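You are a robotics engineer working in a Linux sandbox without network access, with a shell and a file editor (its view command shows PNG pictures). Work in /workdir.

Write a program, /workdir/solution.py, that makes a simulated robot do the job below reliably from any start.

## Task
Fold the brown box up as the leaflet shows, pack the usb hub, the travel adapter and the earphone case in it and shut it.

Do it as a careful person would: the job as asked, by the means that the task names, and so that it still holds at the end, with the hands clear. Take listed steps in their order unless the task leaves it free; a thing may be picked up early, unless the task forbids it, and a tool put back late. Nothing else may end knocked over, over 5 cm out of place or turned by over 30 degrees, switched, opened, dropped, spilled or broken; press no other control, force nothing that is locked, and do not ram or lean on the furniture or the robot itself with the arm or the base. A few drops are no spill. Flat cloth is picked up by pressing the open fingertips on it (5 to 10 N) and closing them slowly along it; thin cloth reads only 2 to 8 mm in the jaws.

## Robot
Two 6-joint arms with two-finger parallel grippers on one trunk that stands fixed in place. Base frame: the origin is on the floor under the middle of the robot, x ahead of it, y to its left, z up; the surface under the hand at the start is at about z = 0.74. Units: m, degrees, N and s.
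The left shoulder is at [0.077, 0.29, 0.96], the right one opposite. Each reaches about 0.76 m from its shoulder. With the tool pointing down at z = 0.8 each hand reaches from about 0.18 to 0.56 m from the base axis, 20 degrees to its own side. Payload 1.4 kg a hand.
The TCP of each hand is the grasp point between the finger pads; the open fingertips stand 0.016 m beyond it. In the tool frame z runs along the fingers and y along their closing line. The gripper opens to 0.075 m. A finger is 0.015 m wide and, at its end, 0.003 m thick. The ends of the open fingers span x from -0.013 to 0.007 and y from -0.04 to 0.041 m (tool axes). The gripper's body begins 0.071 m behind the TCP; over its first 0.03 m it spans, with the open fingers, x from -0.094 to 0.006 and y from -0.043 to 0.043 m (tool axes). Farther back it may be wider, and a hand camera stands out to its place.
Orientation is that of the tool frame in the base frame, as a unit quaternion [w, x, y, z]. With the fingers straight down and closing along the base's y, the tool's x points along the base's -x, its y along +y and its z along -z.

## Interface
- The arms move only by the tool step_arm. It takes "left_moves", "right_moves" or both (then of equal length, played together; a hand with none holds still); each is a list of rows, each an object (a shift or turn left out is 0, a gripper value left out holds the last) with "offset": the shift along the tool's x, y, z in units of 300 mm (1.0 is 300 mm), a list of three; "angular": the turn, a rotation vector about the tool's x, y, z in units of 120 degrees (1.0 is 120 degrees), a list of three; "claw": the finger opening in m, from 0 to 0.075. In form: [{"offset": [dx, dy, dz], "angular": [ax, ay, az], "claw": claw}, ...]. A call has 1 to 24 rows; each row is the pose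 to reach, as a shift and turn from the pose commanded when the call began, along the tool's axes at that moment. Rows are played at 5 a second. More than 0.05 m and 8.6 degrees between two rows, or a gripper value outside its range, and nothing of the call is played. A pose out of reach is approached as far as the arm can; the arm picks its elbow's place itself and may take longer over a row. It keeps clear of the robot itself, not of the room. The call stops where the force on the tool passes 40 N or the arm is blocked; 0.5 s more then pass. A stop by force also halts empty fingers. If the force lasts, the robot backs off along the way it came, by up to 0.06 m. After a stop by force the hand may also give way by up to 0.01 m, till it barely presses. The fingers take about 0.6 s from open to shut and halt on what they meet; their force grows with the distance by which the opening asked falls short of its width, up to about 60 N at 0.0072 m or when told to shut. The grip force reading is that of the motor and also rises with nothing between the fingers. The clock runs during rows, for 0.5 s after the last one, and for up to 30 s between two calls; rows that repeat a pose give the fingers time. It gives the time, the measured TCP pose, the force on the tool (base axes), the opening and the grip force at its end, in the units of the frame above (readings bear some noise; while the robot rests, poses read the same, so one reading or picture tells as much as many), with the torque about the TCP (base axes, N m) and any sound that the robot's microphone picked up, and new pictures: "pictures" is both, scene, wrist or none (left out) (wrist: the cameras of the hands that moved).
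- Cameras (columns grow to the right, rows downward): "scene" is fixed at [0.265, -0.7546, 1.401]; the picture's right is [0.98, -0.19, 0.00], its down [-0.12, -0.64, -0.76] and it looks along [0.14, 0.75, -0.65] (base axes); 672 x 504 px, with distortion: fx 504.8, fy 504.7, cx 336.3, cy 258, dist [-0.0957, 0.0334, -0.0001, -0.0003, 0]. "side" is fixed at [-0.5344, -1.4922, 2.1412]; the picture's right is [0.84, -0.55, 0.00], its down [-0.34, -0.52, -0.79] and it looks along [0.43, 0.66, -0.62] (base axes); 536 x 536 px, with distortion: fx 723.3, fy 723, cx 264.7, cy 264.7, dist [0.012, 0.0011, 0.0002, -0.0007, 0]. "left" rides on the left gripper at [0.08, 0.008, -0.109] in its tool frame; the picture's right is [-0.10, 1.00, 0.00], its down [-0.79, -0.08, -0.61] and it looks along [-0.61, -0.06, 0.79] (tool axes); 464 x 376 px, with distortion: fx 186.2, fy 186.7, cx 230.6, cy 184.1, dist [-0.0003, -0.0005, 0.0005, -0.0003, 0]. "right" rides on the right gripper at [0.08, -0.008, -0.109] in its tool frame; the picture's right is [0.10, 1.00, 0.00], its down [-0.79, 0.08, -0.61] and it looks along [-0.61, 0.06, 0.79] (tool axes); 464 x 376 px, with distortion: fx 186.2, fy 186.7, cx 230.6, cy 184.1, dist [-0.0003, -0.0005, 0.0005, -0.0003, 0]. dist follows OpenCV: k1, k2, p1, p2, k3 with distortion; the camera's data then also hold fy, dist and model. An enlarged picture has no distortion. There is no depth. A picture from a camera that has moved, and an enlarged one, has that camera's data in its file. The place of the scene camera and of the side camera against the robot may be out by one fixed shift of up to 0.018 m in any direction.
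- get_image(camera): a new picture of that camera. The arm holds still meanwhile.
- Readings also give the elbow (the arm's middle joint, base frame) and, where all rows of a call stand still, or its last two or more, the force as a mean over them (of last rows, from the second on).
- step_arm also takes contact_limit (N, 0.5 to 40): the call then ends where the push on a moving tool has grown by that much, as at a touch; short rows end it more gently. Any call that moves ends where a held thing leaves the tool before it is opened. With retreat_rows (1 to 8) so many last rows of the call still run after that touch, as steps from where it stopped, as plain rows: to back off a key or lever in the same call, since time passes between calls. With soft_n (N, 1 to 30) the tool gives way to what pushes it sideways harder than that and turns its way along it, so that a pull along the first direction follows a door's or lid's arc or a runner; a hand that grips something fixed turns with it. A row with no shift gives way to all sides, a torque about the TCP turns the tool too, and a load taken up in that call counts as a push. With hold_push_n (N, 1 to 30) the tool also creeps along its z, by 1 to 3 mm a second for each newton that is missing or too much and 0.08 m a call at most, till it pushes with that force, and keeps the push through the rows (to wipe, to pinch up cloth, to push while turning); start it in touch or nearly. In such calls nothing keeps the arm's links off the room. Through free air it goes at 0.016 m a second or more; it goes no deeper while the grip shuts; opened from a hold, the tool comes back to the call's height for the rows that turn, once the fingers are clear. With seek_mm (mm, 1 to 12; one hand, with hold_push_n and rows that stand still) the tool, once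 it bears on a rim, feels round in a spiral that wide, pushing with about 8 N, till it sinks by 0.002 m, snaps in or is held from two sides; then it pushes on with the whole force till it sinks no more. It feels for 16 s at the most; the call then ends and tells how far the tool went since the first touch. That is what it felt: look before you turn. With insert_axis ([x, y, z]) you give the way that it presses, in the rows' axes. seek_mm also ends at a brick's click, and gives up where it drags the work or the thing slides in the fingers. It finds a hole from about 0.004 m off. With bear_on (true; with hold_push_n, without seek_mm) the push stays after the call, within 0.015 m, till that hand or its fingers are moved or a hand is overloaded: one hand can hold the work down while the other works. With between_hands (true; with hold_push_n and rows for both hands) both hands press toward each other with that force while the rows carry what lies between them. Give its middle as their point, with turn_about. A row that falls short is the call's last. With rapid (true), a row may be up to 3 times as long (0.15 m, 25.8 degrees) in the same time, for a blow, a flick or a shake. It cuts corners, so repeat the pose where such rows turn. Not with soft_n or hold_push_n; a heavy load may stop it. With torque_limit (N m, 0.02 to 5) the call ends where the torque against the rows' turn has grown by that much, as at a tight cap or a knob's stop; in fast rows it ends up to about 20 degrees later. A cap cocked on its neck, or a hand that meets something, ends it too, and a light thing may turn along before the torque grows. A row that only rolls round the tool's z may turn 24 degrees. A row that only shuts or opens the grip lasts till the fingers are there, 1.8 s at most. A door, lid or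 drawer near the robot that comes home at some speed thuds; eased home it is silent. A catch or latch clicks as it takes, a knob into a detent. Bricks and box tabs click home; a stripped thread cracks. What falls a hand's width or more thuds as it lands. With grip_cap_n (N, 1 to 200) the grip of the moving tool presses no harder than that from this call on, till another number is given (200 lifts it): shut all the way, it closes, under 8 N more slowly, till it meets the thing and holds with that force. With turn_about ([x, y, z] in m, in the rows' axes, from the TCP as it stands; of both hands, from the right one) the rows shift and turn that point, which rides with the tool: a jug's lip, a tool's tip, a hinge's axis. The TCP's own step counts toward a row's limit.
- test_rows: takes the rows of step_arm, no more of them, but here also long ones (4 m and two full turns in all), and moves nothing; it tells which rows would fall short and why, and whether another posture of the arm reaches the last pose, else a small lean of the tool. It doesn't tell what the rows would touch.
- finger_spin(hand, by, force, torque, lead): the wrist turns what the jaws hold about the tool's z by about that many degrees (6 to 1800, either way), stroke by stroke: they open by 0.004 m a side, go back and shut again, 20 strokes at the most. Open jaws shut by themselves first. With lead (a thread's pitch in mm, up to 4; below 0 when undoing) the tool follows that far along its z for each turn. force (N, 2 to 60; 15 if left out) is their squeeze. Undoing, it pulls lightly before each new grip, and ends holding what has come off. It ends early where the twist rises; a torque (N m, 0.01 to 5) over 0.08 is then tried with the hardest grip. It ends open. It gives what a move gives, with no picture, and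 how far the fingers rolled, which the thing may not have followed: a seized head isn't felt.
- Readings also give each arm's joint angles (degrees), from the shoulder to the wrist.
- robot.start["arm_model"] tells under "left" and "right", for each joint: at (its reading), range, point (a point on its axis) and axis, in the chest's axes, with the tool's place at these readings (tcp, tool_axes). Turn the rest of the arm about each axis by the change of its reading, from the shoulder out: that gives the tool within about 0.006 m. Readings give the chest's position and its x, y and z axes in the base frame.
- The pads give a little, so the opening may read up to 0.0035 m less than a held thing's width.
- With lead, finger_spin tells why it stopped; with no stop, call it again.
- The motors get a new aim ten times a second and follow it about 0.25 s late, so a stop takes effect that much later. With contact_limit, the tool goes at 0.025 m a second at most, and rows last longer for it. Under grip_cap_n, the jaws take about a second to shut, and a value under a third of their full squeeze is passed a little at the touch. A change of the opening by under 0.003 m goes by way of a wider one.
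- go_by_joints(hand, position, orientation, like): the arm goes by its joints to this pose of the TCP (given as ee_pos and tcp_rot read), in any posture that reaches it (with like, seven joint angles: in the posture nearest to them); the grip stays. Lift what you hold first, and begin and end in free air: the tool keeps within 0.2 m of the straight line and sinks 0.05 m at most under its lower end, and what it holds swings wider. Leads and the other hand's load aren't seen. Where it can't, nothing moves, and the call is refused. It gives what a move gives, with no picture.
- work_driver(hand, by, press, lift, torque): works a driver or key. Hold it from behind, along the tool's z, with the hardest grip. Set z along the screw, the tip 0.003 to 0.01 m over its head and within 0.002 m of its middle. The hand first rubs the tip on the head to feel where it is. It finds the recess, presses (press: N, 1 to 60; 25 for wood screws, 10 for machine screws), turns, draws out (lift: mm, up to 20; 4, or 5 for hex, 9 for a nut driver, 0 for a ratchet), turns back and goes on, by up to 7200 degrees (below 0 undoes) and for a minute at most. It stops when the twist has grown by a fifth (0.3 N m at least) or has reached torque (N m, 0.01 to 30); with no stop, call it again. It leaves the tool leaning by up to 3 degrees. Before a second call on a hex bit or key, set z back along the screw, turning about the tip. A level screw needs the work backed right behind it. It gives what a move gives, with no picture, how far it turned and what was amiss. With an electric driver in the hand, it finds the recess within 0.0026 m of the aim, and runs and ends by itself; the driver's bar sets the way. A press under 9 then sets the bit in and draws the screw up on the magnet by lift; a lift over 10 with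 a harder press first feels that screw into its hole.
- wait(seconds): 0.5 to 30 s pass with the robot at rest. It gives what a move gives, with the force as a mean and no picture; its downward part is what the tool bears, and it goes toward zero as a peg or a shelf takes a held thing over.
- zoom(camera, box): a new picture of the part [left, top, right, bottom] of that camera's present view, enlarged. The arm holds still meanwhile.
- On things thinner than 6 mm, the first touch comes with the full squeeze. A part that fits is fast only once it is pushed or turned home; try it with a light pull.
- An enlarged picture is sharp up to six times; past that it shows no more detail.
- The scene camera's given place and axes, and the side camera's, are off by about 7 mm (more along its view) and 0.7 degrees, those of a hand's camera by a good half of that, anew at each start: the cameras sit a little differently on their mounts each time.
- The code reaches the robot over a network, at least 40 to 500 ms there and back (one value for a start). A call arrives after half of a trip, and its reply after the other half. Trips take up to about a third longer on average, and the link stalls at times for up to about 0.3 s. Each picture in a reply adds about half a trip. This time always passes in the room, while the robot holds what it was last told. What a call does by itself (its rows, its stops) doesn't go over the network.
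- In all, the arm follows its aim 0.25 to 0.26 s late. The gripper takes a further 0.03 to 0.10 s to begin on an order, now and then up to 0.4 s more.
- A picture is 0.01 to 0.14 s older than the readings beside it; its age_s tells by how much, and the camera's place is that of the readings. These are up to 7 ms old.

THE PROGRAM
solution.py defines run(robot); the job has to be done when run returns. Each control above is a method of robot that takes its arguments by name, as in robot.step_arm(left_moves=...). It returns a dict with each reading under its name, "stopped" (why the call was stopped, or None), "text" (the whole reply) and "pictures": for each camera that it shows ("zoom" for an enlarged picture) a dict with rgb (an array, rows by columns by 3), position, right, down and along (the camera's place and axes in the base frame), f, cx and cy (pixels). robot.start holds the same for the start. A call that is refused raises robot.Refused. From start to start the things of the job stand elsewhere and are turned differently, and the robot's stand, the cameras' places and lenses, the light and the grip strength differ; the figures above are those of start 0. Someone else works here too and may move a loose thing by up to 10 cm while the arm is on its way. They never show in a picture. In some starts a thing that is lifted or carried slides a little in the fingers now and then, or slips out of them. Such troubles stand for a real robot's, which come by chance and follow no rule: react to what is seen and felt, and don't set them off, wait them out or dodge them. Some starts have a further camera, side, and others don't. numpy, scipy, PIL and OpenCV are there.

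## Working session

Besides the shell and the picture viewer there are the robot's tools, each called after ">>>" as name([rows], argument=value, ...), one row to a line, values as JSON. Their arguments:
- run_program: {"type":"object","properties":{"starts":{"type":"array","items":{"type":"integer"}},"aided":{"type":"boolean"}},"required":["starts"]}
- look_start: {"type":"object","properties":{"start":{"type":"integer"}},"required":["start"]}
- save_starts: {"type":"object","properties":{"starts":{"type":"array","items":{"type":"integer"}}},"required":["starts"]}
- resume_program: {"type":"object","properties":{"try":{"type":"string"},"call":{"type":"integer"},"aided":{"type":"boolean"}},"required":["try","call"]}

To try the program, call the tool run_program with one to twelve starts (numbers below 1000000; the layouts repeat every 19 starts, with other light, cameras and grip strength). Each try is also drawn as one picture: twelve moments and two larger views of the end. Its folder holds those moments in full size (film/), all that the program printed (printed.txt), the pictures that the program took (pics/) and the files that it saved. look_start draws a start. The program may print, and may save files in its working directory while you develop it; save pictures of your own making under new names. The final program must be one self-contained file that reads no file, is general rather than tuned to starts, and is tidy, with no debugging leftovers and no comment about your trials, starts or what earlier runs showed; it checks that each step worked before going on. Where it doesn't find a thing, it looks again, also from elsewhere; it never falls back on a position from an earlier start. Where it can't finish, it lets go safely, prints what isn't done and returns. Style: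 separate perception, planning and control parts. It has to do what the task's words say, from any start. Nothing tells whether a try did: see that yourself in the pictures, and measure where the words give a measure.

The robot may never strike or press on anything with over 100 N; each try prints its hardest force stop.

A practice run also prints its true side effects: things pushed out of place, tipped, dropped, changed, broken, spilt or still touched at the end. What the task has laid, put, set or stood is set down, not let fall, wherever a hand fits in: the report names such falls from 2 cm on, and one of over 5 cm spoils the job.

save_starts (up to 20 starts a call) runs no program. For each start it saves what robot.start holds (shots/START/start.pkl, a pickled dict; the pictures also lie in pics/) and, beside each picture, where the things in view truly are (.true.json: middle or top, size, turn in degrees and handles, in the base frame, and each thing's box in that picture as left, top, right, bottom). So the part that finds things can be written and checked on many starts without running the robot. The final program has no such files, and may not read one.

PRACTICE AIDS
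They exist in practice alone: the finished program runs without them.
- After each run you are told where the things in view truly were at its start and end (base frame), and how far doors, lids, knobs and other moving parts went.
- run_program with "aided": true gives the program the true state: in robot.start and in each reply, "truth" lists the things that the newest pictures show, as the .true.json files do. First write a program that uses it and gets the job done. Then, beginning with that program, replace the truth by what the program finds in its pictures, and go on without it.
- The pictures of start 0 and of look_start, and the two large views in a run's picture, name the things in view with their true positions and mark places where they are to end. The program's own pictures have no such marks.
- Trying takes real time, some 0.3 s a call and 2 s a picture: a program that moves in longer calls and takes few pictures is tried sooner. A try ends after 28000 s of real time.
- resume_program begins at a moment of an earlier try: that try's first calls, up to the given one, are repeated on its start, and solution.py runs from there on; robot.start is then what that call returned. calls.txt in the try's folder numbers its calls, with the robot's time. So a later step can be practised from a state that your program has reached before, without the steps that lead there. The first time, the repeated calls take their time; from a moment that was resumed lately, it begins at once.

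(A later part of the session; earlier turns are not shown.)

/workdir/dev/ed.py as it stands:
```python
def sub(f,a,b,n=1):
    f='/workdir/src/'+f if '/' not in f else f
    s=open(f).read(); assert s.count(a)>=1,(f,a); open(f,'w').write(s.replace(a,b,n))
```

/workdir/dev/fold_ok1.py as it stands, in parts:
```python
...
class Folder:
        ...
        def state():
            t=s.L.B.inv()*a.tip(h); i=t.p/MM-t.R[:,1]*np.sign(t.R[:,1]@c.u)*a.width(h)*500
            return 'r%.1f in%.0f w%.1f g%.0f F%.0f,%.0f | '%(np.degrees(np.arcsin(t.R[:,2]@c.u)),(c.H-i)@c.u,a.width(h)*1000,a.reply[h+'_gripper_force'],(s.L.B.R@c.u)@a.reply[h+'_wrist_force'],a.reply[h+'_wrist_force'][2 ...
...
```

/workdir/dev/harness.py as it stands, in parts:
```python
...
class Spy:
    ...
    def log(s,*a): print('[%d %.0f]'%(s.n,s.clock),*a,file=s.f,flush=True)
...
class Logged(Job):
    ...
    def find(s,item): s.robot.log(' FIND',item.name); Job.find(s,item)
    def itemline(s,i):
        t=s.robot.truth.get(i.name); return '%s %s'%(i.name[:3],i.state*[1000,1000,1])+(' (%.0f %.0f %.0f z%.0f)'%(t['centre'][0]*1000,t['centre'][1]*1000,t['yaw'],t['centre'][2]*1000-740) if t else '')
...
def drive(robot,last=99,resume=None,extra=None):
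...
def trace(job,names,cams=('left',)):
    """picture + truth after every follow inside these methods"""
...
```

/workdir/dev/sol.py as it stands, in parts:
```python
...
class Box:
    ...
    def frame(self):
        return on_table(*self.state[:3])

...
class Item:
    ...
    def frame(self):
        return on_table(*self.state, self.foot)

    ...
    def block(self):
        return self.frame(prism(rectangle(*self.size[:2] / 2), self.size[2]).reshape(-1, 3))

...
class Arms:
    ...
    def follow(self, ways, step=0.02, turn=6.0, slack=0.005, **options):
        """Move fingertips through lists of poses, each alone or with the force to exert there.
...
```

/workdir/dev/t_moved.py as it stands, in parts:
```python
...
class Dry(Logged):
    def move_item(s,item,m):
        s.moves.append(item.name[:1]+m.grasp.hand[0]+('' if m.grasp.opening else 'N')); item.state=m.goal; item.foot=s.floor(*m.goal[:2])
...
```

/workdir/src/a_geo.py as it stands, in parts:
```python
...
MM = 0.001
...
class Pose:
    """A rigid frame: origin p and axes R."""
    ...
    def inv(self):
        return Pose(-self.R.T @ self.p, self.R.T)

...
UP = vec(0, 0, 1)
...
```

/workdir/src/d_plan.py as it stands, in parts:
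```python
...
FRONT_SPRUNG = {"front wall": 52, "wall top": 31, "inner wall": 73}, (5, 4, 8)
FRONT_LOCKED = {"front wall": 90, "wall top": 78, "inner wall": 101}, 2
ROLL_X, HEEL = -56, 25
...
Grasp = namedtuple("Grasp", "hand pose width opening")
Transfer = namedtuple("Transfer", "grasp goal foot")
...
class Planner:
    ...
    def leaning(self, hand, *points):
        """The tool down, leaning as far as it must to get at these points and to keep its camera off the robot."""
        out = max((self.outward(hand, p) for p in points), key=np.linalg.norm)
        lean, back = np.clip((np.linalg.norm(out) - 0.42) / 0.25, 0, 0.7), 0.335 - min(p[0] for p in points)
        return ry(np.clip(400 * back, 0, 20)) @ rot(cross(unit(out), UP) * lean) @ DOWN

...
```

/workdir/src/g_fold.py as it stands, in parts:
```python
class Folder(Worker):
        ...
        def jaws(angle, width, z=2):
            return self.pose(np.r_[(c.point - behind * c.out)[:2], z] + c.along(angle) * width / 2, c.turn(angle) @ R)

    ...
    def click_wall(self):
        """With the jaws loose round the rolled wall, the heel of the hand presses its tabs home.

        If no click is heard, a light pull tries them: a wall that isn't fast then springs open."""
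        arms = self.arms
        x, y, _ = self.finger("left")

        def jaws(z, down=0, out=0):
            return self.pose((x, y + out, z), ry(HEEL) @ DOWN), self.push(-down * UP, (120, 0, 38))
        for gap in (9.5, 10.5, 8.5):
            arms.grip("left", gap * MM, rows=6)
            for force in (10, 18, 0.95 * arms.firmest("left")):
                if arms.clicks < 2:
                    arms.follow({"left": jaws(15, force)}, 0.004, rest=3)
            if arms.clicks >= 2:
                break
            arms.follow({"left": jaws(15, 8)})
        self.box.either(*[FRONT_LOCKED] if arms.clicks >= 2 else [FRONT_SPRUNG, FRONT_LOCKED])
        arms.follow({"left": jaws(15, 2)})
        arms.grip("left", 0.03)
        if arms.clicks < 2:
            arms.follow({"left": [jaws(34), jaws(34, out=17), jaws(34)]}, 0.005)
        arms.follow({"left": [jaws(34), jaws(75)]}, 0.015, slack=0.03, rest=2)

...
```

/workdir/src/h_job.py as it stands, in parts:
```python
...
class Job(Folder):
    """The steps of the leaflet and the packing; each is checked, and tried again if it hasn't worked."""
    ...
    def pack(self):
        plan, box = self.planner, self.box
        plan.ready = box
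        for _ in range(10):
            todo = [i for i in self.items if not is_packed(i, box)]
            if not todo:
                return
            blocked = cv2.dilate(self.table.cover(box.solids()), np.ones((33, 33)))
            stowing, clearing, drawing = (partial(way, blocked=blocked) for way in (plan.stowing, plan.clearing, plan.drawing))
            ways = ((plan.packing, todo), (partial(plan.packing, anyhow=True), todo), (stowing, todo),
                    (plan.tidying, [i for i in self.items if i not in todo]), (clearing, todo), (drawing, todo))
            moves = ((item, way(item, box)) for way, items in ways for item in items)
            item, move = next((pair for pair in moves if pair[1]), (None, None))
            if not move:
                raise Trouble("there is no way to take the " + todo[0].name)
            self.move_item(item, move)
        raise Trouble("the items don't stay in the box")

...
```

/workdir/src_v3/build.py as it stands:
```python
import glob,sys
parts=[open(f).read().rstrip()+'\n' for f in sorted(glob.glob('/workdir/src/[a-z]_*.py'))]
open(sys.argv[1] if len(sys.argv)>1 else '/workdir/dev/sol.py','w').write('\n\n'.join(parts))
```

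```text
truly, at the end (base frame, m): brown box middle [0.393, 0.063, 0.741], turned 176.0 degrees; usb hub middle [0.386, 0.026, 0.752], turned 176.0 degrees; brown box inside top [0.393, 0.061, 0.743], turned 176.0 degrees; travel adapter middle [0.426, 0.09, 0.757], turned 86.0 degrees; earphone case middle [0.361, 0.091, 0.755], turned 176.0 degrees; brown box wall top middle [0.399, 0.146, 0.793], turned to 79.5 degrees (shut 90.0, open 0.0); brown box right front ear middle [0.347, 0.15, 0.767], turned to 89.6 degrees (shut 90.0, open 0.0); brown box front wall middle [0.4, 0.149, 0.767], turned to 89.5 degrees (shut 90.0, open 0.0); brown box inner wall middle [0.399, 0.142, 0.769], turned to 99.6 degrees (shut 90.0, open 0.0); brown box lid flap middle [0.399, 0.138, 0.765], turned to 85.3 degrees (shut 90.0, open 0.0); lattice grid middle [0.362, -0.495, 0.749], turned 0.0 degrees; brown box left front ear middle [0.452, 0.142, 0.767], turned to 89.6 degrees (shut 90.0, open 0.0); brown box right side middle [0.312, 0.069, 0.767], turned to 89.7 degrees (shut 90.0, open 0.0); brown box right lid wing middle [0.316, 0.064, 0.769], turned to 89.1 degrees (shut 90.0, open 0.0); brown box lid middle [0.393, 0.056, 0.789], turned to 94.5 degrees (shut 90.0, open 0.0); brown box right back ear middle [0.334, -0.016, 0.767], turned to 89.8 degrees (shut 90.0, open 0.0)
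truly, parts that move: brown box right side turns from 90 (shut) to 0 (open) degrees: -0 at the start, -0 to 146.9 on the way, 89.7 at the end; brown box right back ear turns from 90 (shut) to 0 (open) degrees: 0 at the start, -28.1 to 156.9 on the way, 89.8 at the end; brown box back wall turns from 90 (shut) to 0 (open) degrees: -0 at the start, -0.4 to 90.5 on the way, 87.7 at the end; brown box right front ear turns from 90 (shut) to 0 (open) degrees: -0 at the start, -28.1 to 146.9 on the way, 89.6 at the end; brown box right lid wing turns from 90 (shut) to 0 (open) degrees: 0 at the start, 0 to 153.7 on the way, 89.1 at the end; brown box front wall turns from 90 (shut) to 0 (open) degrees: -0 at the start, -0.3 to 90.6 on the way, 89.5 at the end; brown box lid turns from 90 (shut) to 0 (open) degrees: 0 at the start, -1.8 to 94.6 on the way, 94.5 at the end; brown box left side turns from 90 (shut) to 0 (open) degrees: 0 at the start, 0 to 141.8 on the way, 89.7 at the end
The box is folded, packed and shut.

start 44: the program ran to its end; ended at 1905 s after 779 calls; force stops 0; side effects: none; picture: runs/102_start44/film.png
truly, at the start (base frame, m): brown box middle [0.304, 0.0, 0.741], turned -157.0 degrees; usb hub middle [0.51, 0.148, 0.749], turned 61.0 degrees; brown box inside top [0.304, -0.001, 0.743], turned -157.0 degrees; travel adapter middle [0.516, 0.047, 0.754], turned 24.0 degrees; earphone case middle [0.594, -0.173, 0.752], turned 66.0 degrees; brown box lid middle [0.388, -0.202, 0.741], turned to 0.0 degrees (shut 90.0, open 0.0); brown box right lid wing middle [0.3, -0.242, 0.741], turned to 0.0 degrees (shut 90.0, open 0.0); brown box back wall middle [0.347, -0.103, 0.741], turned to -0.0 degrees (shut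 90.0, open 0.0); brown box left lid wing middle [0.479, -0.168, 0.741], turned to 0.0 degrees (shut 90.0, open 0.0); brown box lid flap middle [0.428, -0.296, 0.741], turned to 0.0 degrees (shut 90.0, open 0.0); brown box right back ear middle [0.248, -0.144, 0.741], turned to 0.0 degrees (shut 90.0, open 0.0); brown box left front ear middle [0.359, 0.145, 0.741], turned to -0.0 degrees (shut 90.0, open 0.0); brown box front wall middle [0.26, 0.104, 0.741], turned to -0.0 degrees (shut 90.0, open 0.0); brown box wall top middle [0.249, 0.13, 0.741], turned to -0.0 degrees (shut 90.0, open 0.0); brown box inner wall middle [0.238, 0.157, 0.741], turned to 0.0 degrees (shut 90.0, open 0.0); brown box left back ear middle [0.445, -0.061, 0.741], turned to 0.0 degrees (shut 90.0, open 0.0)
truly, at the end (base frame, m): brown box middle [0.4, 0.054, 0.741], turned 178.0 degrees; brown box inside top [0.4, 0.053, 0.743], turned 178.0 degrees; travel adapter middle [0.43, 0.086, 0.757], turned -93.0 degrees; earphone case middle [0.366, 0.078, 0.755], turned -3.0 degrees; brown box wall top middle [0.402, 0.138, 0.793], turned to 78.8 degrees (shut 90.0, open 0.0); brown box right front ear middle [0.351, 0.139, 0.766], turned to 89.6 degrees (shut 90.0, open 0.0); lattice grid middle [0.362, -0.445, 0.749], turned 0.0 degrees; brown box front wall middle [0.402, 0.141, 0.767], turned to 89.6 degrees (shut 90.0, open 0.0); brown box inner wall middle [0.402, 0.134, 0.769], turned to 100.3 degrees (shut 90.0, open 0.0); brown box lid flap middle [0.402, 0.129, 0.765], turned to 85.2 degrees (shut 90.0, open 0.0); brown box left front ear middle [0.455, 0.136, 0.767], turned to 89.6 degrees (shut 90.0, open 0.0); brown box right side middle [0.319, 0.056, 0.767], turned to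 91.3 degrees (shut 90.0, open 0.0); brown box right lid wing middle [0.323, 0.052, 0.769], turned to 90.1 degrees (shut 90.0, open 0.0); brown box lid middle [0.4, 0.047, 0.789], turned to 94.6 degrees (shut 90.0, open 0.0); brown box right back ear middle [0.345, -0.028, 0.766], turned to 89.5 degrees (shut 90.0, open 0.0); brown box back wall middle [0.398, -0.033, 0.767], turned to 87.7 degrees (shut 90.0, open 0.0)
truly, parts that move: brown box lid turns from 90 (shut) to 0 (open) degrees: 0 at the start, -0.6 to 94.6 on the way, 94.6 at the end; brown box right lid wing turns from 90 (shut) to 0 (open) degrees: 0 at the start, 0 to 156.8 on the way, 90.1 at the end; brown box back wall turns from 90 (shut) to 0 (open) degrees: -0 at the start, -0.2 to 90.5 on the way, 87.7 at the end; brown box left lid wing turns from 90 (shut) to 0 (open) degrees: 0 at the start, 0 to 153.8 on the way, 89.7 at the end; brown box lid flap turns from 90 (shut) to 0 (open) degrees: 0 at the start, 0 to 98.4 on the way, 85.2 at the end; brown box right back ear turns from 90 (shut) to 0 (open) degrees: 0 at the start, -65.5 to 159.1 on the way, 89.5 at the end; brown box left front ear turns from 90 (shut) to 0 (open) degrees: -0 at the start, -21.5 to 145.9 on the way, 89.6 at the end; brown box front wall turns from 90 (shut) to 0 (open) degrees: -0 at the start, -0.3 to 90.6 on the way, 89.6 at the end
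The box is folded, packed and shut.

start 46: the program ran to its end; ended at 1601 s after 655 calls; force stops 0; side effects: none; picture: runs/102_start46/film.png
truly, at the start (base frame, m): brown box middle [0.315, 0.004, 0.741], turned -169.0 degrees; usb hub middle [0.467, 0.342, 0.749], turned 60.0 degrees; brown box inside top [0.315, 0.002, 0.743], turned -169.0 degrees; travel adapter middle [0.531, 0.153, 0.754], turned -97.0 degrees; earphone case middle [0.534, -0.095, 0.752], turned 6.0 degrees; brown box back wall middle [0.335, -0.106, 0.741], turned to -0.0 degrees (shut 90.0, open 0.0); door lever middle [0.039, 0.614, 1.021], turned to -0.0 degrees (shut 0.0, open 40.0); brown box right back ear middle [0.23, -0.126, 0.741], turned to 0.0 degrees (shut 90.0, open 0.0); brown box left back ear middle [0.44, -0.086, 0.741], turned to 0.0 degrees (shut 90.0, open 0.0); brown box right side middle [0.209, -0.016, 0.741], turned to -0.0 degrees (shut 90.0, open 0.0); brown box left side middle [0.42, 0.024, 0.741], turned to -0.0 degrees (shut 90.0, open 0.0); brown box lid middle [0.355, -0.211, 0.741], turned to 0.0 degrees (shut 90.0, open 0.0); brown box front wall middle [0.294, 0.114, 0.741], turned to -0.0 degrees (shut 90.0, open 0.0); brown box right lid wing middle [0.261, -0.233, 0.741], turned to 0.0 degrees (shut 90.0, open 0.0); brown box left lid wing middle [0.451, -0.197, 0.741], turned to 0.0 degrees (shut 90.0, open 0.0); brown box right front ear middle [0.188, 0.095, 0.741], turned to -0.0 degrees (shut 90.0, open 0.0)
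truly, at the end (base frame, m): brown box middle [0.388, 0.047, 0.741], turned -180.0 degrees; usb hub middle [0.385, 0.01, 0.752], turned 2.0 degrees; brown box inside top [0.388, 0.045, 0.743], turned -180.0 degrees; travel adapter middle [0.42, 0.077, 0.757], turned 89.0 degrees; earphone case middle [0.348, 0.074, 0.755], turned -1.0 degrees; brown box wall top middle [0.387, 0.131, 0.793], turned to 77.7 degrees (shut 90.0, open 0.0); brown box right front ear middle [0.335, 0.13, 0.767], turned to 89.6 degrees (shut 90.0, open 0.0); lattice grid middle [0.362, -0.445, 0.749], turned 0.0 degrees; brown box front wall middle [0.387, 0.134, 0.767], turned to 89.6 degrees (shut 90.0, open 0.0); brown box inner wall middle [0.387, 0.127, 0.769], turned to 101.3 degrees (shut 90.0, open 0.0); brown box lid flap middle [0.387, 0.123, 0.765], turned to 87.4 degrees (shut 90.0, open 0.0); brown box left front ear middle [0.44, 0.131, 0.767], turned to 89.6 degrees (shut 90.0, open 0.0); brown box right side middle [0.306, 0.046, 0.767], turned to 89.5 degrees (shut 90.0, open 0.0); brown box right lid wing middle [0.311, 0.044, 0.769], turned to 89.2 degrees (shut 90.0, open 0.0); brown box lid middle [0.388, 0.042, 0.789], turned to 92.8 degrees (shut 90.0, open 0.0); brown box right back ear middle [0.335, -0.036, 0.767], turned to 90.3 degrees (shut 90.0, open 0.0)
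truly, parts that move: brown box back wall turns from 90 (shut) to 0 (open) degrees: -0 at the start, -0.3 to 90.5 on the way, 89.6 at the end; door lever turns from 0 (shut) to 40 (open) degrees: -0 at the start, -0 to -0 on the way, -0 at the end; brown box right back ear turns from 90 (shut) to 0 (open) degrees: 0 at the start, -27.9 to 156.2 on the way, 90.3 at the end; brown box left back ear turns from 90 (shut) to 0 (open) degrees: 0 at the start, -19.2 to 155.6 on the way, 89.6 at the end; brown box right side turns from 90 (shut) to 0 (open) degrees: -0 at the start, -0 to 146.7 on the way, 89.5 at the end; brown box left side turns from 90 (shut) to 0 (open) degrees: -0 at the start, -0 to 143.2 on the way, 89.5 at the end; brown box lid turns from 90 (shut) to 0 (open) degrees: 0 at the start, -1.1 to 92.8 on the way, 92.8 at the end; brown box front wall turns from 90 (shut) to 0 (open) degrees: -0 at the start, -0.5 to 90.6 on the way, 89.6 at the end
The box is folded, packed and shut.

start 47: the program ran to its end; ended at 1442 s after 687 calls; force stops 0; side effects: none; picture: runs/102_start47/film.png
truly, at the start (base frame, m): brown box middle [0.309, 0.004, 0.741], turned 147.0 degrees; usb hub middle [0.525, 0.104, 0.749], turned -177.0 degrees; brown box inside top [0.308, 0.003, 0.743], turned 147.0 degrees; travel adapter middle [0.509, -0.044, 0.754], turned 167.0 degrees; earphone case middle [0.454, -0.265, 0.752], turned 38.0 degrees; brown box right front ear middle [0.281, 0.157, 0.741], turned to -0.0 degrees (shut 90.0, open 0.0); brown box front wall middle [0.371, 0.098, 0.741], turned to -0.0 degrees (shut 90.0, open 0.0); brown box wall top middle [0.387, 0.122, 0.741], turned to -0.0 degrees (shut 90.0,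 open 0.0); brown box inner wall middle [0.402, 0.146, 0.741], turned to -0.0 degrees (shut 90.0, open 0.0); brown box right side middle [0.22, 0.063, 0.741], turned to -0.0 degrees (shut 90.0, open 0.0); brown box left back ear middle [0.337, -0.148, 0.741], turned to 0.0 degrees (shut 90.0, open 0.0); brown box left lid wing middle [0.268, -0.235, 0.741], turned to 0.0 degrees (shut 90.0, open 0.0); brown box left front ear middle [0.46, 0.039, 0.741], turned to -0.0 degrees (shut 90.0, open 0.0); brown box left side middle [0.399, -0.055, 0.741], turned to -0.0 degrees (shut 90.0, open 0.0); brown box lid middle [0.189, -0.179, 0.741], turned to -0.0 degrees (shut 90.0, open 0.0); brown box back wall middle [0.248, -0.09, 0.741], turned to -0.0 degrees (shut 90.0, open 0.0)
truly, at the end (base frame, m): brown box middle [0.397, 0.062, 0.741], turned 175.0 degrees; usb hub middle [0.389, 0.028, 0.752], turned 174.0 degrees; brown box inside top [0.397, 0.06, 0.743], turned 175.0 degrees; travel adapter middle [0.43, 0.093, 0.757], turned 85.0 degrees; earphone case middle [0.368, 0.087, 0.755], turned -5.0 degrees; brown box right front ear middle [0.353, 0.15, 0.767], turned to 89.6 degrees (shut 90.0, open 0.0); brown box wall top middle [0.405, 0.145, 0.793], turned to 79.0 degrees (shut 90.0, open 0.0); brown box front wall middle [0.405, 0.149, 0.767], turned to 89.6 degrees (shut 90.0, open 0.0); brown box inner wall middle [0.404, 0.142, 0.769], turned to 100.0 degrees (shut 90.0, open 0.0); brown box lid flap middle [0.404, 0.137, 0.765], turned to 85.3 degrees (shut 90.0, open 0.0); brown box left front ear middle [0.457, 0.141, 0.767], turned to 89.6 degrees (shut 90.0, open 0.0); lattice grid middle [0.362, -0.495, 0.749], turned 0.0 degrees; brown box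 right side middle [0.316, 0.069, 0.767], turned to 90.4 degrees (shut 90.0, open 0.0); brown box right lid wing middle [0.32, 0.064, 0.769], turned to 88.1 degrees (shut 90.0, open 0.0); brown box lid middle [0.397, 0.055, 0.789], turned to 94.5 degrees (shut 90.0, open 0.0); brown box right back ear middle [0.338, -0.016, 0.767], turned to 89.8 degrees (shut 90.0, open 0.0)
truly, parts that move: brown box right front ear turns from 90 (shut) to 0 (open) degrees: -0 at the start, -58.1 to 149.9 on the way, 89.6 at the end; brown box front wall turns from 90 (shut) to 0 (open) degrees: -0 at the start, -0.2 to 90.6 on the way, 89.6 at the end; brown box wall top turns from 90 (shut) to 0 (open) degrees: -0 at the start, -0 to 80.9 on the way, 79 at the end; brown box inner wall turns from 90 (shut) to 0 (open) degrees: -0 at the start, -0 to 136.6 on the way, 100 at the end; brown box right side turns from 90 (shut) to 0 (open) degrees: -0 at the start, -0 to 154.8 on the way, 90.4 at the end; brown box left back ear turns from 90 (shut) to 0 (open) degrees: 0 at the start, -16.8 to 156.6 on the way, 90 at the end; brown box left lid wing turns from 90 (shut) to 0 (open) degrees: 0 at the start, 0 to 150.3 on the way, 88 at the end; brown box left front ear turns from 90 (shut) to 0 (open) degrees: -0 at the start, -16.9 to 143.5 on the way, 89.6 at the end
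The box is folded, packed and shut.

start 48: the program ran to its end; ended at 1504 s after 678 calls; force stops 1, the hardest at 40 N; side effects: none; picture: runs/102_start48/film.png
truly, at the start (base frame, m): brown box middle [0.4, 0.048, 0.741], turned -162.0 degrees; usb hub middle [0.598, 0.205, 0.749], turned 95.0 degrees; brown box inside top [0.401, 0.046, 0.743], turned -162.0 degrees; travel adapter middle [0.577, 0.111, 0.754], turned 100.0 degrees; earphone case middle [0.59, -0.058, 0.754], turned -165.0 degrees; brown box inner wall middle [0.349, 0.21, 0.742], turned to -0.0 degrees (shut 90.0, open 0.0); brown box wall top middle [0.357, 0.182, 0.742], turned to -0.0 degrees (shut 90.0, open 0.0); brown box right side middle [0.298, 0.015, 0.741], turned to 0.0 degrees (shut 90.0, open 0.0); brown box right back ear middle [0.333, -0.091, 0.741], turned to 0.0 degrees (shut 90.0, open 0.0); brown box front wall middle [0.366, 0.155, 0.742], turned to -0.0 degrees (shut 90.0, open 0.0); brown box right front ear middle [0.264, 0.122, 0.741], turned to -0.0 degrees (shut 90.0, open 0.0); brown box left front ear middle [0.468, 0.188, 0.741], turned to 0.0 degrees (shut 90.0, open 0.0); brown box back wall middle [0.435, -0.059, 0.741], turned to -0.0 degrees (shut 90.0, open 0.0); brown box right lid wing middle [0.376, -0.193, 0.741], turned to 0.0 degrees (shut 90.0, open 0.0); brown box left side middle [0.502, 0.081, 0.741], turned to -0.0 degrees (shut 90.0, open 0.0); brown box lid middle [0.467, -0.161, 0.741], turned to 0.0 degrees (shut 90.0, open 0.0)
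truly, at the end (base frame, m): brown box middle [0.385, 0.061, 0.741], turned -180.0 degrees; usb hub middle [0.381, 0.023, 0.752], turned 179.0 degrees; brown box inside top [0.385, 0.059, 0.743], turned -180.0 degrees; travel adapter middle [0.425, 0.085, 0.757], turned 89.0 degrees; earphone case middle [0.356, 0.085, 0.755], turned 179.0 degrees; brown box wall top middle [0.384, 0.145, 0.793], turned to 78.0 degrees (shut 90.0, open 0.0); brown box right front ear middle [0.333, 0.144, 0.767], turned to 89.6 degrees (shut 90.0, open 0.0); lattice grid middle [0.412, -0.395, 0.749], turned 0.0 degrees; brown box front wall middle [0.384, 0.148, 0.767], turned to 89.6 degrees (shut 90.0, open 0.0); brown box inner wall middle [0.384, 0.141, 0.769], turned to 101.1 degrees (shut 90.0, open 0.0); brown box lid flap middle [0.384, 0.136, 0.765], turned to 85.1 degrees (shut 90.0, open 0.0); brown box right side middle [0.303, 0.061, 0.767], turned to 90.6 degrees (shut 90.0, open 0.0); brown box right lid wing middle [0.307, 0.056, 0.769], turned to 89.0 degrees (shut 90.0, open 0.0); brown box lid middle [0.385, 0.054, 0.789], turned to 94.6 degrees (shut 90.0, open 0.0); brown box right back ear middle [0.332, -0.022, 0.767], turned to 89.7 degrees (shut 90.0, open 0.0); brown box back wall middle [0.385, -0.027, 0.767], turned to 87.7 degrees (shut 90.0, open 0.0)
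truly, parts that move: brown box inner wall turns from 90 (shut) to 0 (open) degrees: -0 at the start, -0 to 136.1 on the way, 101.1 at the end; brown box wall top turns from 90 (shut) to 0 (open) degrees: -0 at the start, -0.4 to 80.1 on the way, 78 at the end; brown box right side turns from 90 (shut) to 0 (open) degrees: 0 at the start, 0 to 156.5 on the way, 90.6 at the end; brown box right back ear turns from 90 (shut) to 0 (open) degrees: 0 at the start, -64 to 156.1 on the way, 89.7 at the end; brown box front wall turns from 90 (shut) to 0 (open) degrees: -0 at the start, -0.2 to 90.6 on the way, 89.6 at the end; brown box right front ear turns from 90 (shut) to 0 (open) degrees: -0 at the start, -64 to 149.3 on the way, 89.6 at the end; brown box left front ear turns from 90 (shut) to 0 (open) degrees: 0 at the start, -13.8 to 145.6 on the way, 89.6 at the end; brown box back wall turns from 90 (shut) to 0 (open) degrees: -0 at the start, -0.7 to 90.5 on the way, 87.7 at the end
The box is folded, packed and shut.

start 50: the program ran to its end; ended at 1899 s after 756 calls; force stops 0; side effects: none; picture: runs/102_start50/film.png
truly, at the start (base frame, m): brown box middle [0.355, 0.055, 0.741], turned 169.0 degrees; usb hub middle [0.532, 0.189, 0.749], turned 80.0 degrees; brown box inside top [0.355, 0.054, 0.743], turned 169.0 degrees; travel adapter middle [0.547, -0.201, 0.754], turned -66.0 degrees; earphone case middle [0.515, 0.053, 0.754], turned -49.0 degrees; brown box right front ear middle [0.272, 0.186, 0.741], turned to 0.0 degrees (shut 90.0, open 0.0); brown box front wall middle [0.377, 0.166, 0.741], turned to 0.0 degrees (shut 90.0, open 0.0); brown box right side middle [0.25, 0.076, 0.741], turned to 0.0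 degrees (shut 90.0, open 0.0); brown box lid middle [0.313, -0.16, 0.741], turned to -0.0 degrees (shut 90.0, open 0.0); brown box wall top middle [0.383, 0.194, 0.741], turned to 0.0 degrees (shut 90.0, open 0.0); brown box back wall middle [0.334, -0.055, 0.741], turned to -0.0 degrees (shut 90.0, open 0.0); brown box inner wall middle [0.388, 0.222, 0.741], turned to 0.0 degrees (shut 90.0, open 0.0); brown box right lid wing middle [0.218, -0.144, 0.741], turned to 0.0 degrees (shut 90.0, open 0.0); brown box right back ear middle [0.229, -0.034, 0.741], turned to 0.0 degrees (shut 90.0, open 0.0); brown box left lid wing middle [0.408, -0.182, 0.741], turned to 0.0 degrees (shut 90.0, open 0.0); brown box left back ear middle [0.439, -0.075, 0.742], turned to 0.0 degrees (shut 90.0, open 0.0)
truly, at the end (base frame, m): brown box middle [0.384, 0.062, 0.741], turned -180.0 degrees; usb hub middle [0.385, 0.025, 0.752], turned -1.0 degrees; brown box inside top [0.384, 0.061, 0.743], turned -180.0 degrees; travel adapter middle [0.416, 0.097, 0.757], turned 91.0 degrees; earphone case middle [0.351, 0.085, 0.755], turned -1.0 degrees; brown box wall top middle [0.384, 0.146, 0.793], turned to 78.2 degrees (shut 90.0, open 0.0); brown box right front ear middle [0.332, 0.146, 0.767], turned to 89.6 degrees (shut 90.0, open 0.0); brown box front wall middle [0.384, 0.149, 0.767], turned to 89.6 degrees (shut 90.0, open 0.0); brown box inner wall middle [0.384, 0.142, 0.769], turned to 100.8 degrees (shut 90.0, open 0.0); brown box lid flap middle [0.384, 0.137, 0.765], turned to 85.2 degrees (shut 90.0, open 0.0); brown box left front ear middle [0.436, 0.146, 0.767], turned to 89.6 degrees (shut 90.0, open 0.0); lattice grid middle [0.362, -0.495, 0.749], turned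 0.0 degrees; brown box right side middle [0.303, 0.062, 0.767], turned to 89.7 degrees (shut 90.0, open 0.0); brown box right lid wing middle [0.307, 0.058, 0.769], turned to 89.7 degrees (shut 90.0, open 0.0); brown box lid middle [0.384, 0.055, 0.789], turned to 94.6 degrees (shut 90.0, open 0.0); brown box right back ear middle [0.331, -0.021, 0.767], turned to 89.9 degrees (shut 90.0, open 0.0)
truly, parts that move: brown box right front ear turns from 90 (shut) to 0 (open) degrees: 0 at the start, -23 to 151.2 on the way, 89.6 at the end; brown box front wall turns from 90 (shut) to 0 (open) degrees: 0 at the start, -0.2 to 90.6 on the way, 89.6 at the end; brown box right side turns from 90 (shut) to 0 (open) degrees: 0 at the start, 0 to 144.6 on the way, 89.7 at the end; brown box lid turns from 90 (shut) to 0 (open) degrees: -0 at the start, -2.3 to 94.6 on the way, 94.6 at the end; brown box wall top turns from 90 (shut) to 0 (open) degrees: 0 at the start, 0 to 80.6 on the way, 78.2 at the end; brown box back wall turns from 90 (shut) to 0 (open) degrees: -0 at the start, -0.3 to 90.5 on the way, 87.7 at the end; brown box inner wall turns from 90 (shut) to 0 (open) degrees: 0 at the start, 0 to 133.2 on the way, 100.8 at the end; brown box right lid wing turns from 90 (shut) to 0 (open) degrees: 0 at the start, 0 to 154.5 on the way, 89.7 at the end
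The box is folded, packed and shut.

start 51: the program ran to its end; ended at 1604 s after 730 calls; force stops 1, the hardest at 40 N; side effects: none; picture: runs/102_start51/film.png
truly, at the start (base frame, m): brown box middle [0.303, 0.1, 0.741], turned -158.0 degrees; usb hub middle [0.482, 0.266, 0.749], turned 13.0 degrees; brown box inside top [0.304, 0.099, 0.743], turned -158.0 degrees; travel adapter middle [0.514, 0.019, 0.754], turned -86.0 degrees; earphone case middle [0.524, -0.258, 0.752], turned 42.0 degrees; brown box right back ear middle [0.246, -0.043, 0.741], turned to 0.0 degrees (shut 90.0, open 0.0); brown box left front ear middle [0.359, 0.245, 0.741], turned to -0.0 degrees (shut 90.0, open 0.0); brown box front wall middle [0.261, 0.204, 0.741], turned to -0.0 degrees (shut 90.0, open 0.0); brown box left side middle [0.402, 0.141, 0.741], turned to -0.0 degrees (shut 90.0, open 0.0); brown box back wall middle [0.345, -0.004, 0.741], turned to -0.0 degrees (shut 90.0, open 0.0); brown box wall top middle [0.25, 0.231, 0.741], turned to -0.0 degrees (shut 90.0, open 0.0); brown box right lid wing middle [0.297, -0.142, 0.741], turned to 0.0 degrees (shut 90.0, open 0.0); brown box inner wall middle [0.239, 0.257, 0.741], turned to -0.0 degrees (shut 90.0, open 0.0); brown box right side middle [0.204, 0.06, 0.741], turned to -0.0 degrees (shut 90.0, open 0.0); brown box lid middle [0.386, -0.103, 0.741], turned to 0.0 degrees (shut 90.0, open 0.0); brown box right front ear middle [0.161, 0.164, 0.741], turned to -0.0 degrees (shut 90.0, open 0.0)
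truly, at the end (base frame, m): brown box middle [0.405, 0.061, 0.741], turned 179.0 degrees; usb hub middle [0.4, 0.023, 0.752], turned -1.0 degrees; travel adapter middle [0.44, 0.088, 0.757], turned -92.0 degrees; earphone case middle [0.373, 0.085, 0.755], turned -1.0 degrees; brown box wall top middle [0.406, 0.145, 0.793], turned to 79.6 degrees (shut 90.0, open 0.0); brown box front wall middle [0.406, 0.148, 0.767], turned to 89.5 degrees (shut 90.0, open 0.0); brown box inner wall middle [0.406, 0.141, 0.769], turned to 99.5 degrees (shut 90.0, open 0.0); brown box lid flap middle [0.406, 0.136, 0.765], turned to 85.2 degrees (shut 90.0, open 0.0); brown box left front ear middle [0.459, 0.144, 0.767], turned to 89.6 degrees (shut 90.0, open 0.0); lattice grid middle [0.362, -0.495, 0.749], turned 0.0 degrees; brown box right side middle [0.323, 0.063, 0.767], turned to 89.7 degrees (shut 90.0, open 0.0); brown box right lid wing middle [0.327, 0.058, 0.769], turned to 88.8 degrees (shut 90.0, open 0.0); brown box lid middle [0.404, 0.054, 0.789], turned to 94.6 degrees (shut 90.0, open 0.0); brown box right back ear middle [0.35, -0.021, 0.767], turned to 89.8 degrees (shut 90.0, open 0.0); brown box back wall middle [0.403, -0.026, 0.767], turned to 87.7 degrees (shut 90.0, open 0.0); brown box left side middle [0.486, 0.06, 0.767], turned to 89.7 degrees (shut 90.0, open 0.0)
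truly, parts that move: brown box right back ear turns from 90 (shut) to 0 (open) degrees: 0 at the start, -21.1 to 157.5 on the way, 89.8 at the end; brown box left front ear turns from 90 (shut) to 0 (open) degrees: -0 at the start, -23.2 to 147 on the way, 89.6 at the end; brown box front wall turns from 90 (shut) to 0 (open) degrees: -0 at the start, -0.2 to 90.6 on the way, 89.5 at the end; brown box left side turns from 90 (shut) to 0 (open) degrees: -0 at the start, -0 to 144.6 on the way, 89.7 at the end; brown box back wall turns from 90 (shut) to 0 (open) degrees: -0 at the start, -0.4 to 90.5 on the way, 87.7 at the end; brown box wall top turns from 90 (shut) to 0 (open) degrees: -0 at the start, -0 to 81.5 on the way, 79.6 at the end; brown box right lid wing turns from 90 (shut) to 0 (open) degrees: 0 at the start, 0 to 154.6 on the way, 88.8 at the end; brown box inner wall turns from 90 (shut) to 0 (open) degrees: -0 at the start, -0 to 132 on the way, 99.5 at the end
The box is folded, packed and shut.
```

```bash
cd /workdir; cp solution.py solution_v1.py; cp -r src src_v4; for s in 39 41 44; do ls runs/102_start$s/pics | grep png | tail -4 | tr '\n' ' '; echo; done; python - <<'E'
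import cv2,glob,numpy as np
rows=[]
for s in (39,41,44):
    f=sorted(glob.glob(f'runs/102_start{s}/pics/*.png'),key=lambda n:int(n.split('/')[-1].split('_')[0]))[-4:]
    r=[cv2.imread(x) for x in f]
    for im,x in zip(r,f): cv2.putText(im,f'{s} '+x.split('/')[-1],(5,20),0,.6,(0,255,255),2)
    rows.append(np.hstack(r))
cv2.imwrite('dev/v102.png',np.vstack(rows))
E
```

```text
739_left.png 741_left.png 744_left.png 768_left.png 
785_left.png 787_left.png 790_left.png 814_left.png 
814_left.png 816_left.png 819_left.png 845_left.png 
```

View /workdir/dev/v102.png

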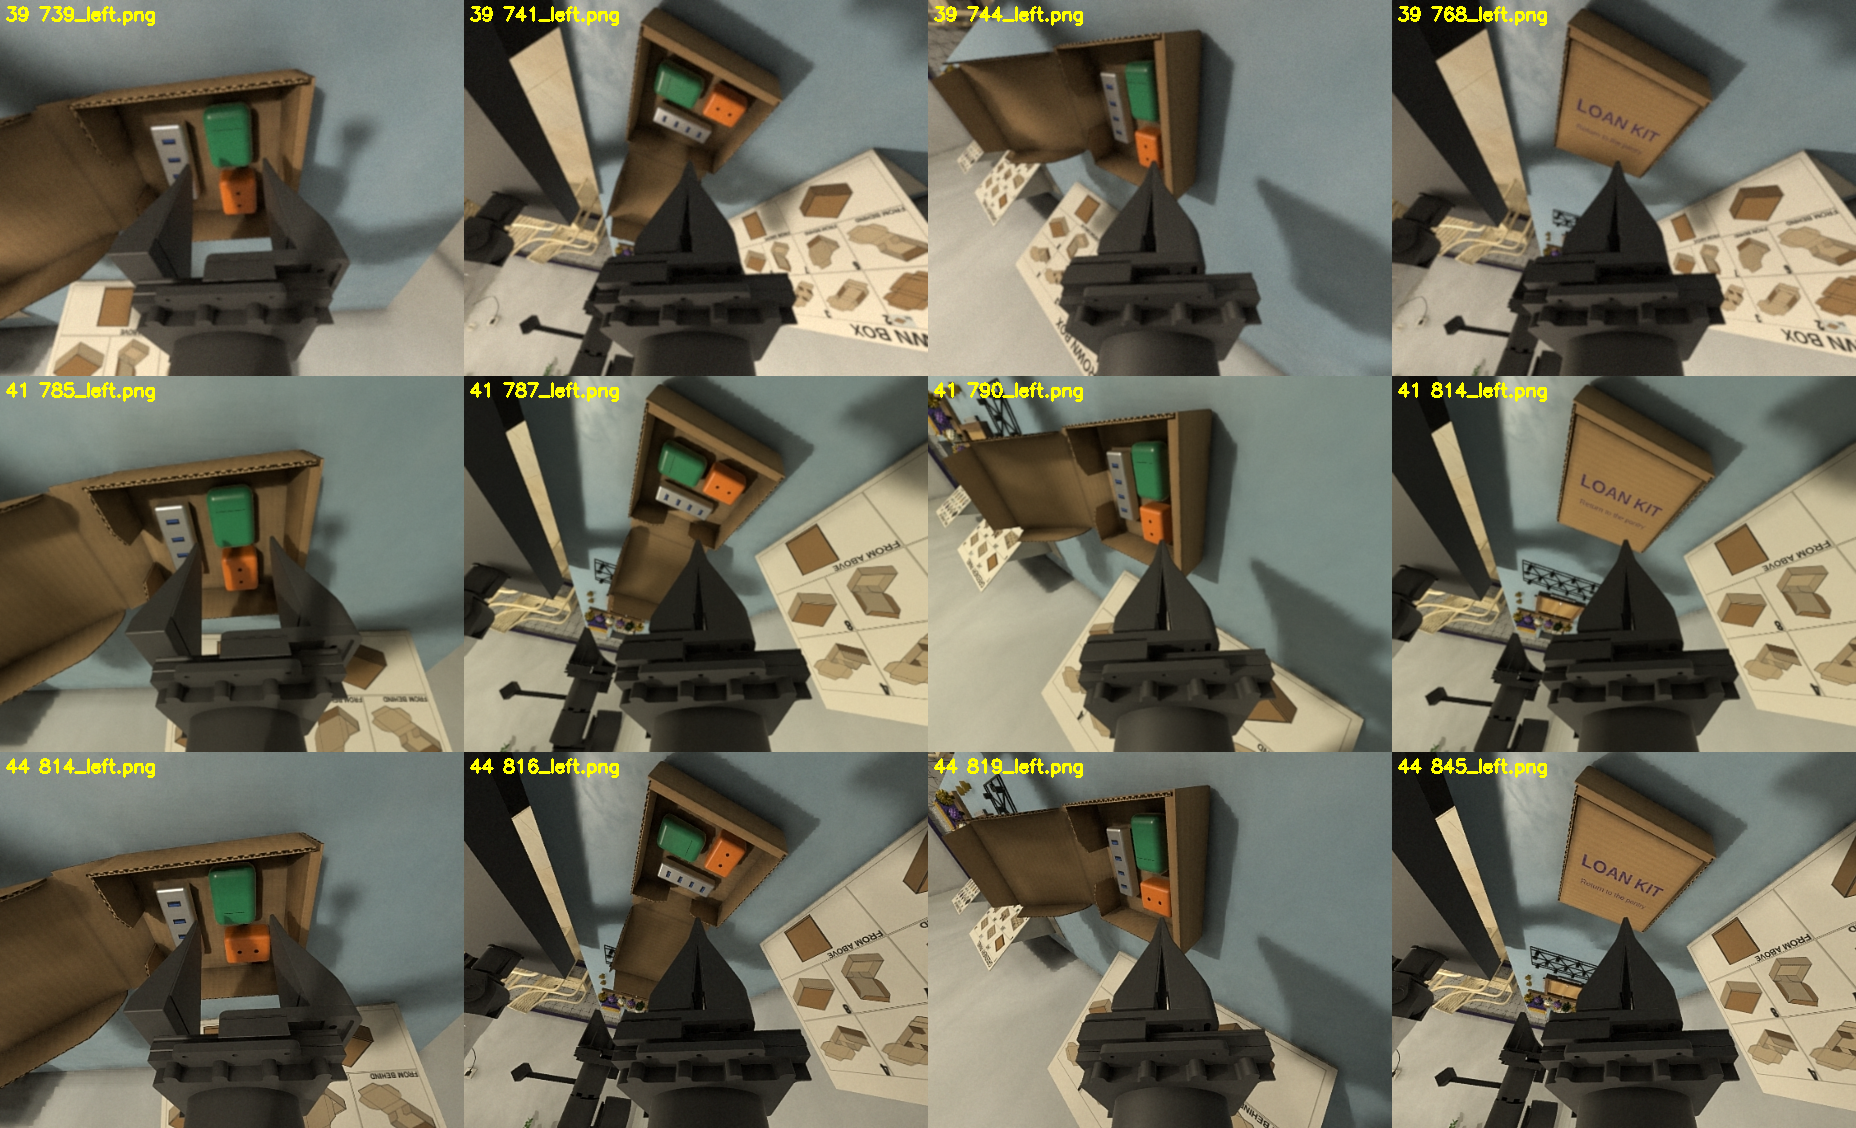

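```bash
cd /workdir; ls -t runs/00*/*.png runs/00*/pics/*zoom* dev/*leaf* 2>/dev/null | head -20; sed -n '/STEP 10/,/STEP 11/p' runs/101_start27/log.txt | grep -E "T  l|look" | sed -n '18,36p' | sed 's/ r \[.*w0 box/ box/' | cut -c1-150; for s in 19 20 25 26 30 34 35 36 37; do sed -n '/STEP 15/,/STEP 16/p' runs/101_start$s/log.txt | grep " move" | awk '{printf $4" "}'; echo; done
```

```text
runs/003_start4/c.png
runs/003_start4/b.png
runs/003_start4/a.png
runs/003_start4/z9.png
runs/003_start4/z8.png
runs/003_start4/z7.png
runs/003_start4/z6.png
runs/003_start4/z5.png
runs/003_start4/z4.png
runs/003_start4/z3.png
runs/003_start4/z2.png
runs/003_start4/z1.png
runs/003_start4/z0.png
runs/002_start0/z6.png
runs/002_start0/z5.png
runs/002_start0/z4.png
runs/002_start0/z3.png
runs/002_start0/z2.png
runs/002_start0/z1.png
runs/002_start0/z0.png
[430 1035]   T  l [-47.8  83.5  24.4] e[8.2 0.5 0.4] F[ 0  0 -4] w8 box 388 51 -2 z0 fw=91 top=57 in=122
[436 1045]   T  l [-48.2  84.4  24.5] e[-0.4  0.9  9.5] F[  0   0 -10] w9 box 389 51 -2 z0 fw=90 top=62 in=118
[438 1048]   T  l [-48.2  85.   22.2] e[-0.5  1.5  7.2] F[  0   0 -18] w10 box 389 51 -2 z0 fw=90 top=80 in=100
[440 1050]   T  l [-50.5  85.8  19.1] e[-2.8  2.3  4.1] F[  0   0 -26] w10 box 389 52 -2 z0 fw=90 top=81 in=99
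[442 1054]   T  l [-47.9  84.9  23.3] e[-0.2  1.4  8.3] F[ 0  0 -8] w10 box 389 52 -2 z0 fw=90 top=82 in=98
[445 1058]   T  l [-48.   85.1  23.6] e[-0.2  1.6  8.6] F[  0   0 -10] w11 box 389 52 -2 z0 fw=90 top=82 in=98
[447 1061]   T  l [-48.   85.   22.4] e[-0.2  1.5  7.4] F[  0   0 -18] w11 box 389 52 -2 z0 fw=90 top=82 in=98
[449 1064]   T  l [-49.6  85.8  19. ] e[-1.9  2.4  4. ] F[  0   0 -25] w11 box 389 52 -2 z0 fw=90 top=89 in=92
[451 1067]   T  l [-47.9  85.4  23.6] e[-0.1  2.   8.6] F[ 0  0 -8] w11 box 389 52 -2 z0 fw=90 top=89 in=92
[454 1072]   T  l [-48.   85.4  23.8] e[-0.2  1.9  8.8] F[  0   0 -10] w9 box 389 52 -2 z0 fw=90 top=89 in=91
[456 1075]   T  l [-48.8  85.9  22. ] e[-1.1  2.4  7. ] F[  0   0 -18] w9 box 389 52 -2 z0 fw=90 top=89 in=91
[458 1078]   T  l [-50.4  86.4  20.6] e[-2.6  3.   5.6] F[  0   0 -25] w9 box 389 52 -2 z0 fw=90 top=89 in=91
[460 1081]   T  l [-47.7  85.8  23.5] e[0.  2.3 8.5] F[ 0  0 -8] w9 box 389 52 -2 z0 fw=90 top=89 in=91
[462 1083]   T  l [-47.4  85.6  24.3] e[0.3 2.1 9.3] F[ 0  0 -2] w9 box 389 52 -2 z0 fw=90 top=89 in=91
[465 1088]   T  l [-44.3  90.3  71.4] e[ 3.4  6.9 -3.6] F[0 0 0] w30 box 389 53 -2 z0 fw=89 top=88 in=91
[470 1101]  look l 397 51 -2.0 (390 53 -2) Ns=89(89) Fs=88(89) Nfe=84(90) Ffe=86(90) Nbe=88(91) Fbe=91(91) fw=90(89) top=78(88) in=101(91) a191/0.99
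[477 1114]  look l 397 51 -2.0 (390 53 -2) Fs=89(89) a179/1.00
[480 1119]  look l 393 51 -1.8 (390 53 -2) Nbe=88 Fbe=91 a236/1.00
[487 1136]   T  l [-54.6  82.   21.2] e[ 1.4 -1.  -3.8] F[ 0  0 -3] w20 box 390 53 -2 z0 fw=90 top=88 in=91
usb tra ear 
usb tra ear 
usb tra ear 
usb tra ear ear 
usb tra ear 
usb tra ear 
usb usb tra ear 
usb tra ear 
usb tra ear tra 
```

```bash
cd /workdir; python - <<'E'
import sys; sys.path.insert(0,'dev')
from ed import sub
sub('g_fold.py','''                if arms.clicks < 2:
                    arms.follow({"left": jaws(15, force)}, 0.004, rest=3)
            if arms.clicks >= 2:
                break
            arms.follow({"left": jaws(15, 8)})''','''                arms.follow({"left": jaws(15, force)}, 0.004, rest=3)
            arms.follow({"left": jaws(15, 8)})''')
sub('d_plan.py','{"front wall": 90, "wall top": 78, "inner wall": 101}, 2','{"front wall": 90, "wall top": 86, "inner wall": 94}, 2')
sub('h_job.py','''            ways = ((plan.packing, todo), (partial(plan.packing, anyhow=True), todo), (stowing, todo),
                    (plan.tidying, [i for i in self.items if i not in todo]), (clearing, todo), (drawing, todo))
''','''            ways = [(way, [item]) for item in todo for way in (plan.packing, partial(plan.packing, anyhow=True), stowing)]
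            ways += [(plan.tidying, [i for i in self.items if i not in todo]), (clearing, todo), (drawing, todo)]
''')
sub('/workdir/dev/harness.py','''    def itemline(s,i):''','''    def pack(s):
        if getattr(s,'tease',0):
            s.tease=0; item=min(s.items,key=lambda i:i.state[0]); s.robot.log(' TEASE')
            for _ in range(3):
                least=0.203+item.state[0]-item.block[:,0].min()
                if item.state[0]<least+0.008: break
                goal=item.state.copy(); goal[0]=max(least,goal[0]-0.07)
                tip=Pose(item.frame(item.size[2]*MM*UP),s.planner.leaning('left',item.state,goal))
                s.move_item(item,Transfer(Grasp('left',item.frame.inv()*tip,0.,0.),goal,0.))
            s.robot.log(' TEASED')
        Job.pack(s)
    def itemline(s,i):''')
E
python src/build.py; cat dev/exp.py; cat dev/rep.py; export OMP_NUM_THREADS=1; timeout -s INT 280 python -u dev/t_moved.py pack 9 2
```

```text
from harness import *
def run(robot):
    def extra(job):
        job.watch=['front wall','wall top','inner wall']
        trace(job,['roll_wall','pinch_wall','click_wall'])
    drive(robot,extra=extra)
"""compact report of a batch: python rep.py 092 [-v]"""
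import sys,glob,re
for d in sorted(glob.glob('/workdir/runs/%s_start*'%sys.argv[1]),key=lambda d:int(d.split('start')[1])):
    try: L=open(d+'/log.txt').read().split('\n')
    except OSError: print(d,'no log'); continue
    steps=[]; cur=None; notes=[]
    for l in L:
        m=re.match(r'\[(\d+) (\d+)\] +(.*)',l)
        if not m: continue
        n,t,s=m.groups(); w=s.split()
        if w[0]=='STEP': cur=[w[1],'']; steps.append(cur)
        elif w[0]=='bite': cur[1]+='B' if 'True' in s else 'x' if 'None)' in s else 'b'
        elif w[0] in('sweep','drag','move','FIND'): cur[1]+={'sweep':'s','drag':'d','move':'m','FIND':'F'}[w[0]]
        elif w[0]=='LET': cur[1]+='!'; notes.append('%s@%s %s'%(cur[0],n,' '.join(re.findall(r'in (\w+)',s)[:4])+': '+s.split('Trouble:')[-1][-200:][:70]))
        elif w[0]=='MSG' and 'click' in s: cur[1]+='c'*s.count('click')
        elif w[0]=='MSG' and 'left the tool' not in s and 'passed its limit' not in s: notes.append('%s@%s %s'%(cur[0],n,s[4:80]))
        elif w[0]=='FAILED': notes.append('FAILED '+[x for x in L if x.strip()][-1][:100])
    print(d.split('/')[-1],'t',t,'n',n,'END' if any('] END' in l for l in L) else '...',' '.join(a+b for a,b in steps if b),'| last',steps[-1][0])
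    for x in notes[:(99 if '-v' in sys.argv else 7)]: print('     ',x)
101_start20 pack 905 ear [322.5 342.8  -2. ] ok ul tl elN el  1s
101_start19 pack 6 usb [447.3 349.7 180. ] ok tl el ulN ul  2s
101_start26 pack 2708 ear [689.8 371.4 179. ] ok ul tl elN el  1s
101_start35 pack 6305 ear [220.8 290.4  80. ] ok ul tl elN el  1s
90 0
```

```bash
cd /workdir; cat > dev/exp.py <<'E'
from harness import *
def run(robot):
    def extra(job):
        job.watch=['front wall','wall top','inner wall']; job.tease=1
        trace(job,['click_wall'])
    drive(robot,extra=extra)
E
cat > solution.py <<'E'
import sys
sys.path.insert(0,'/workdir/dev')
from exp import run
E
OMP_NUM_THREADS=1 timeout -s INT 200 python -u dev/dry.py 0.05 | tail -4 | cut -c1-200
```

```text
  TROUBLE start the inner wall the inner wall doesn't come off the table ['dry:49', 'start_inner_wall:1873', 'prise:1599']
 y 0.050 t 1349 calls 475 pics 83 cpu 8 u:l h-33 l25 t0 r0->0.49,0.33 z20 | t:l h-82 l39 t0 r0->0.36,0.33 z25 | e:r h85 l10 t0 r0->box z22 | e:l h0 l18 t0 r0->0.59,0.24 z23 | u:l h-0 l0 t0 r0->box z72
```

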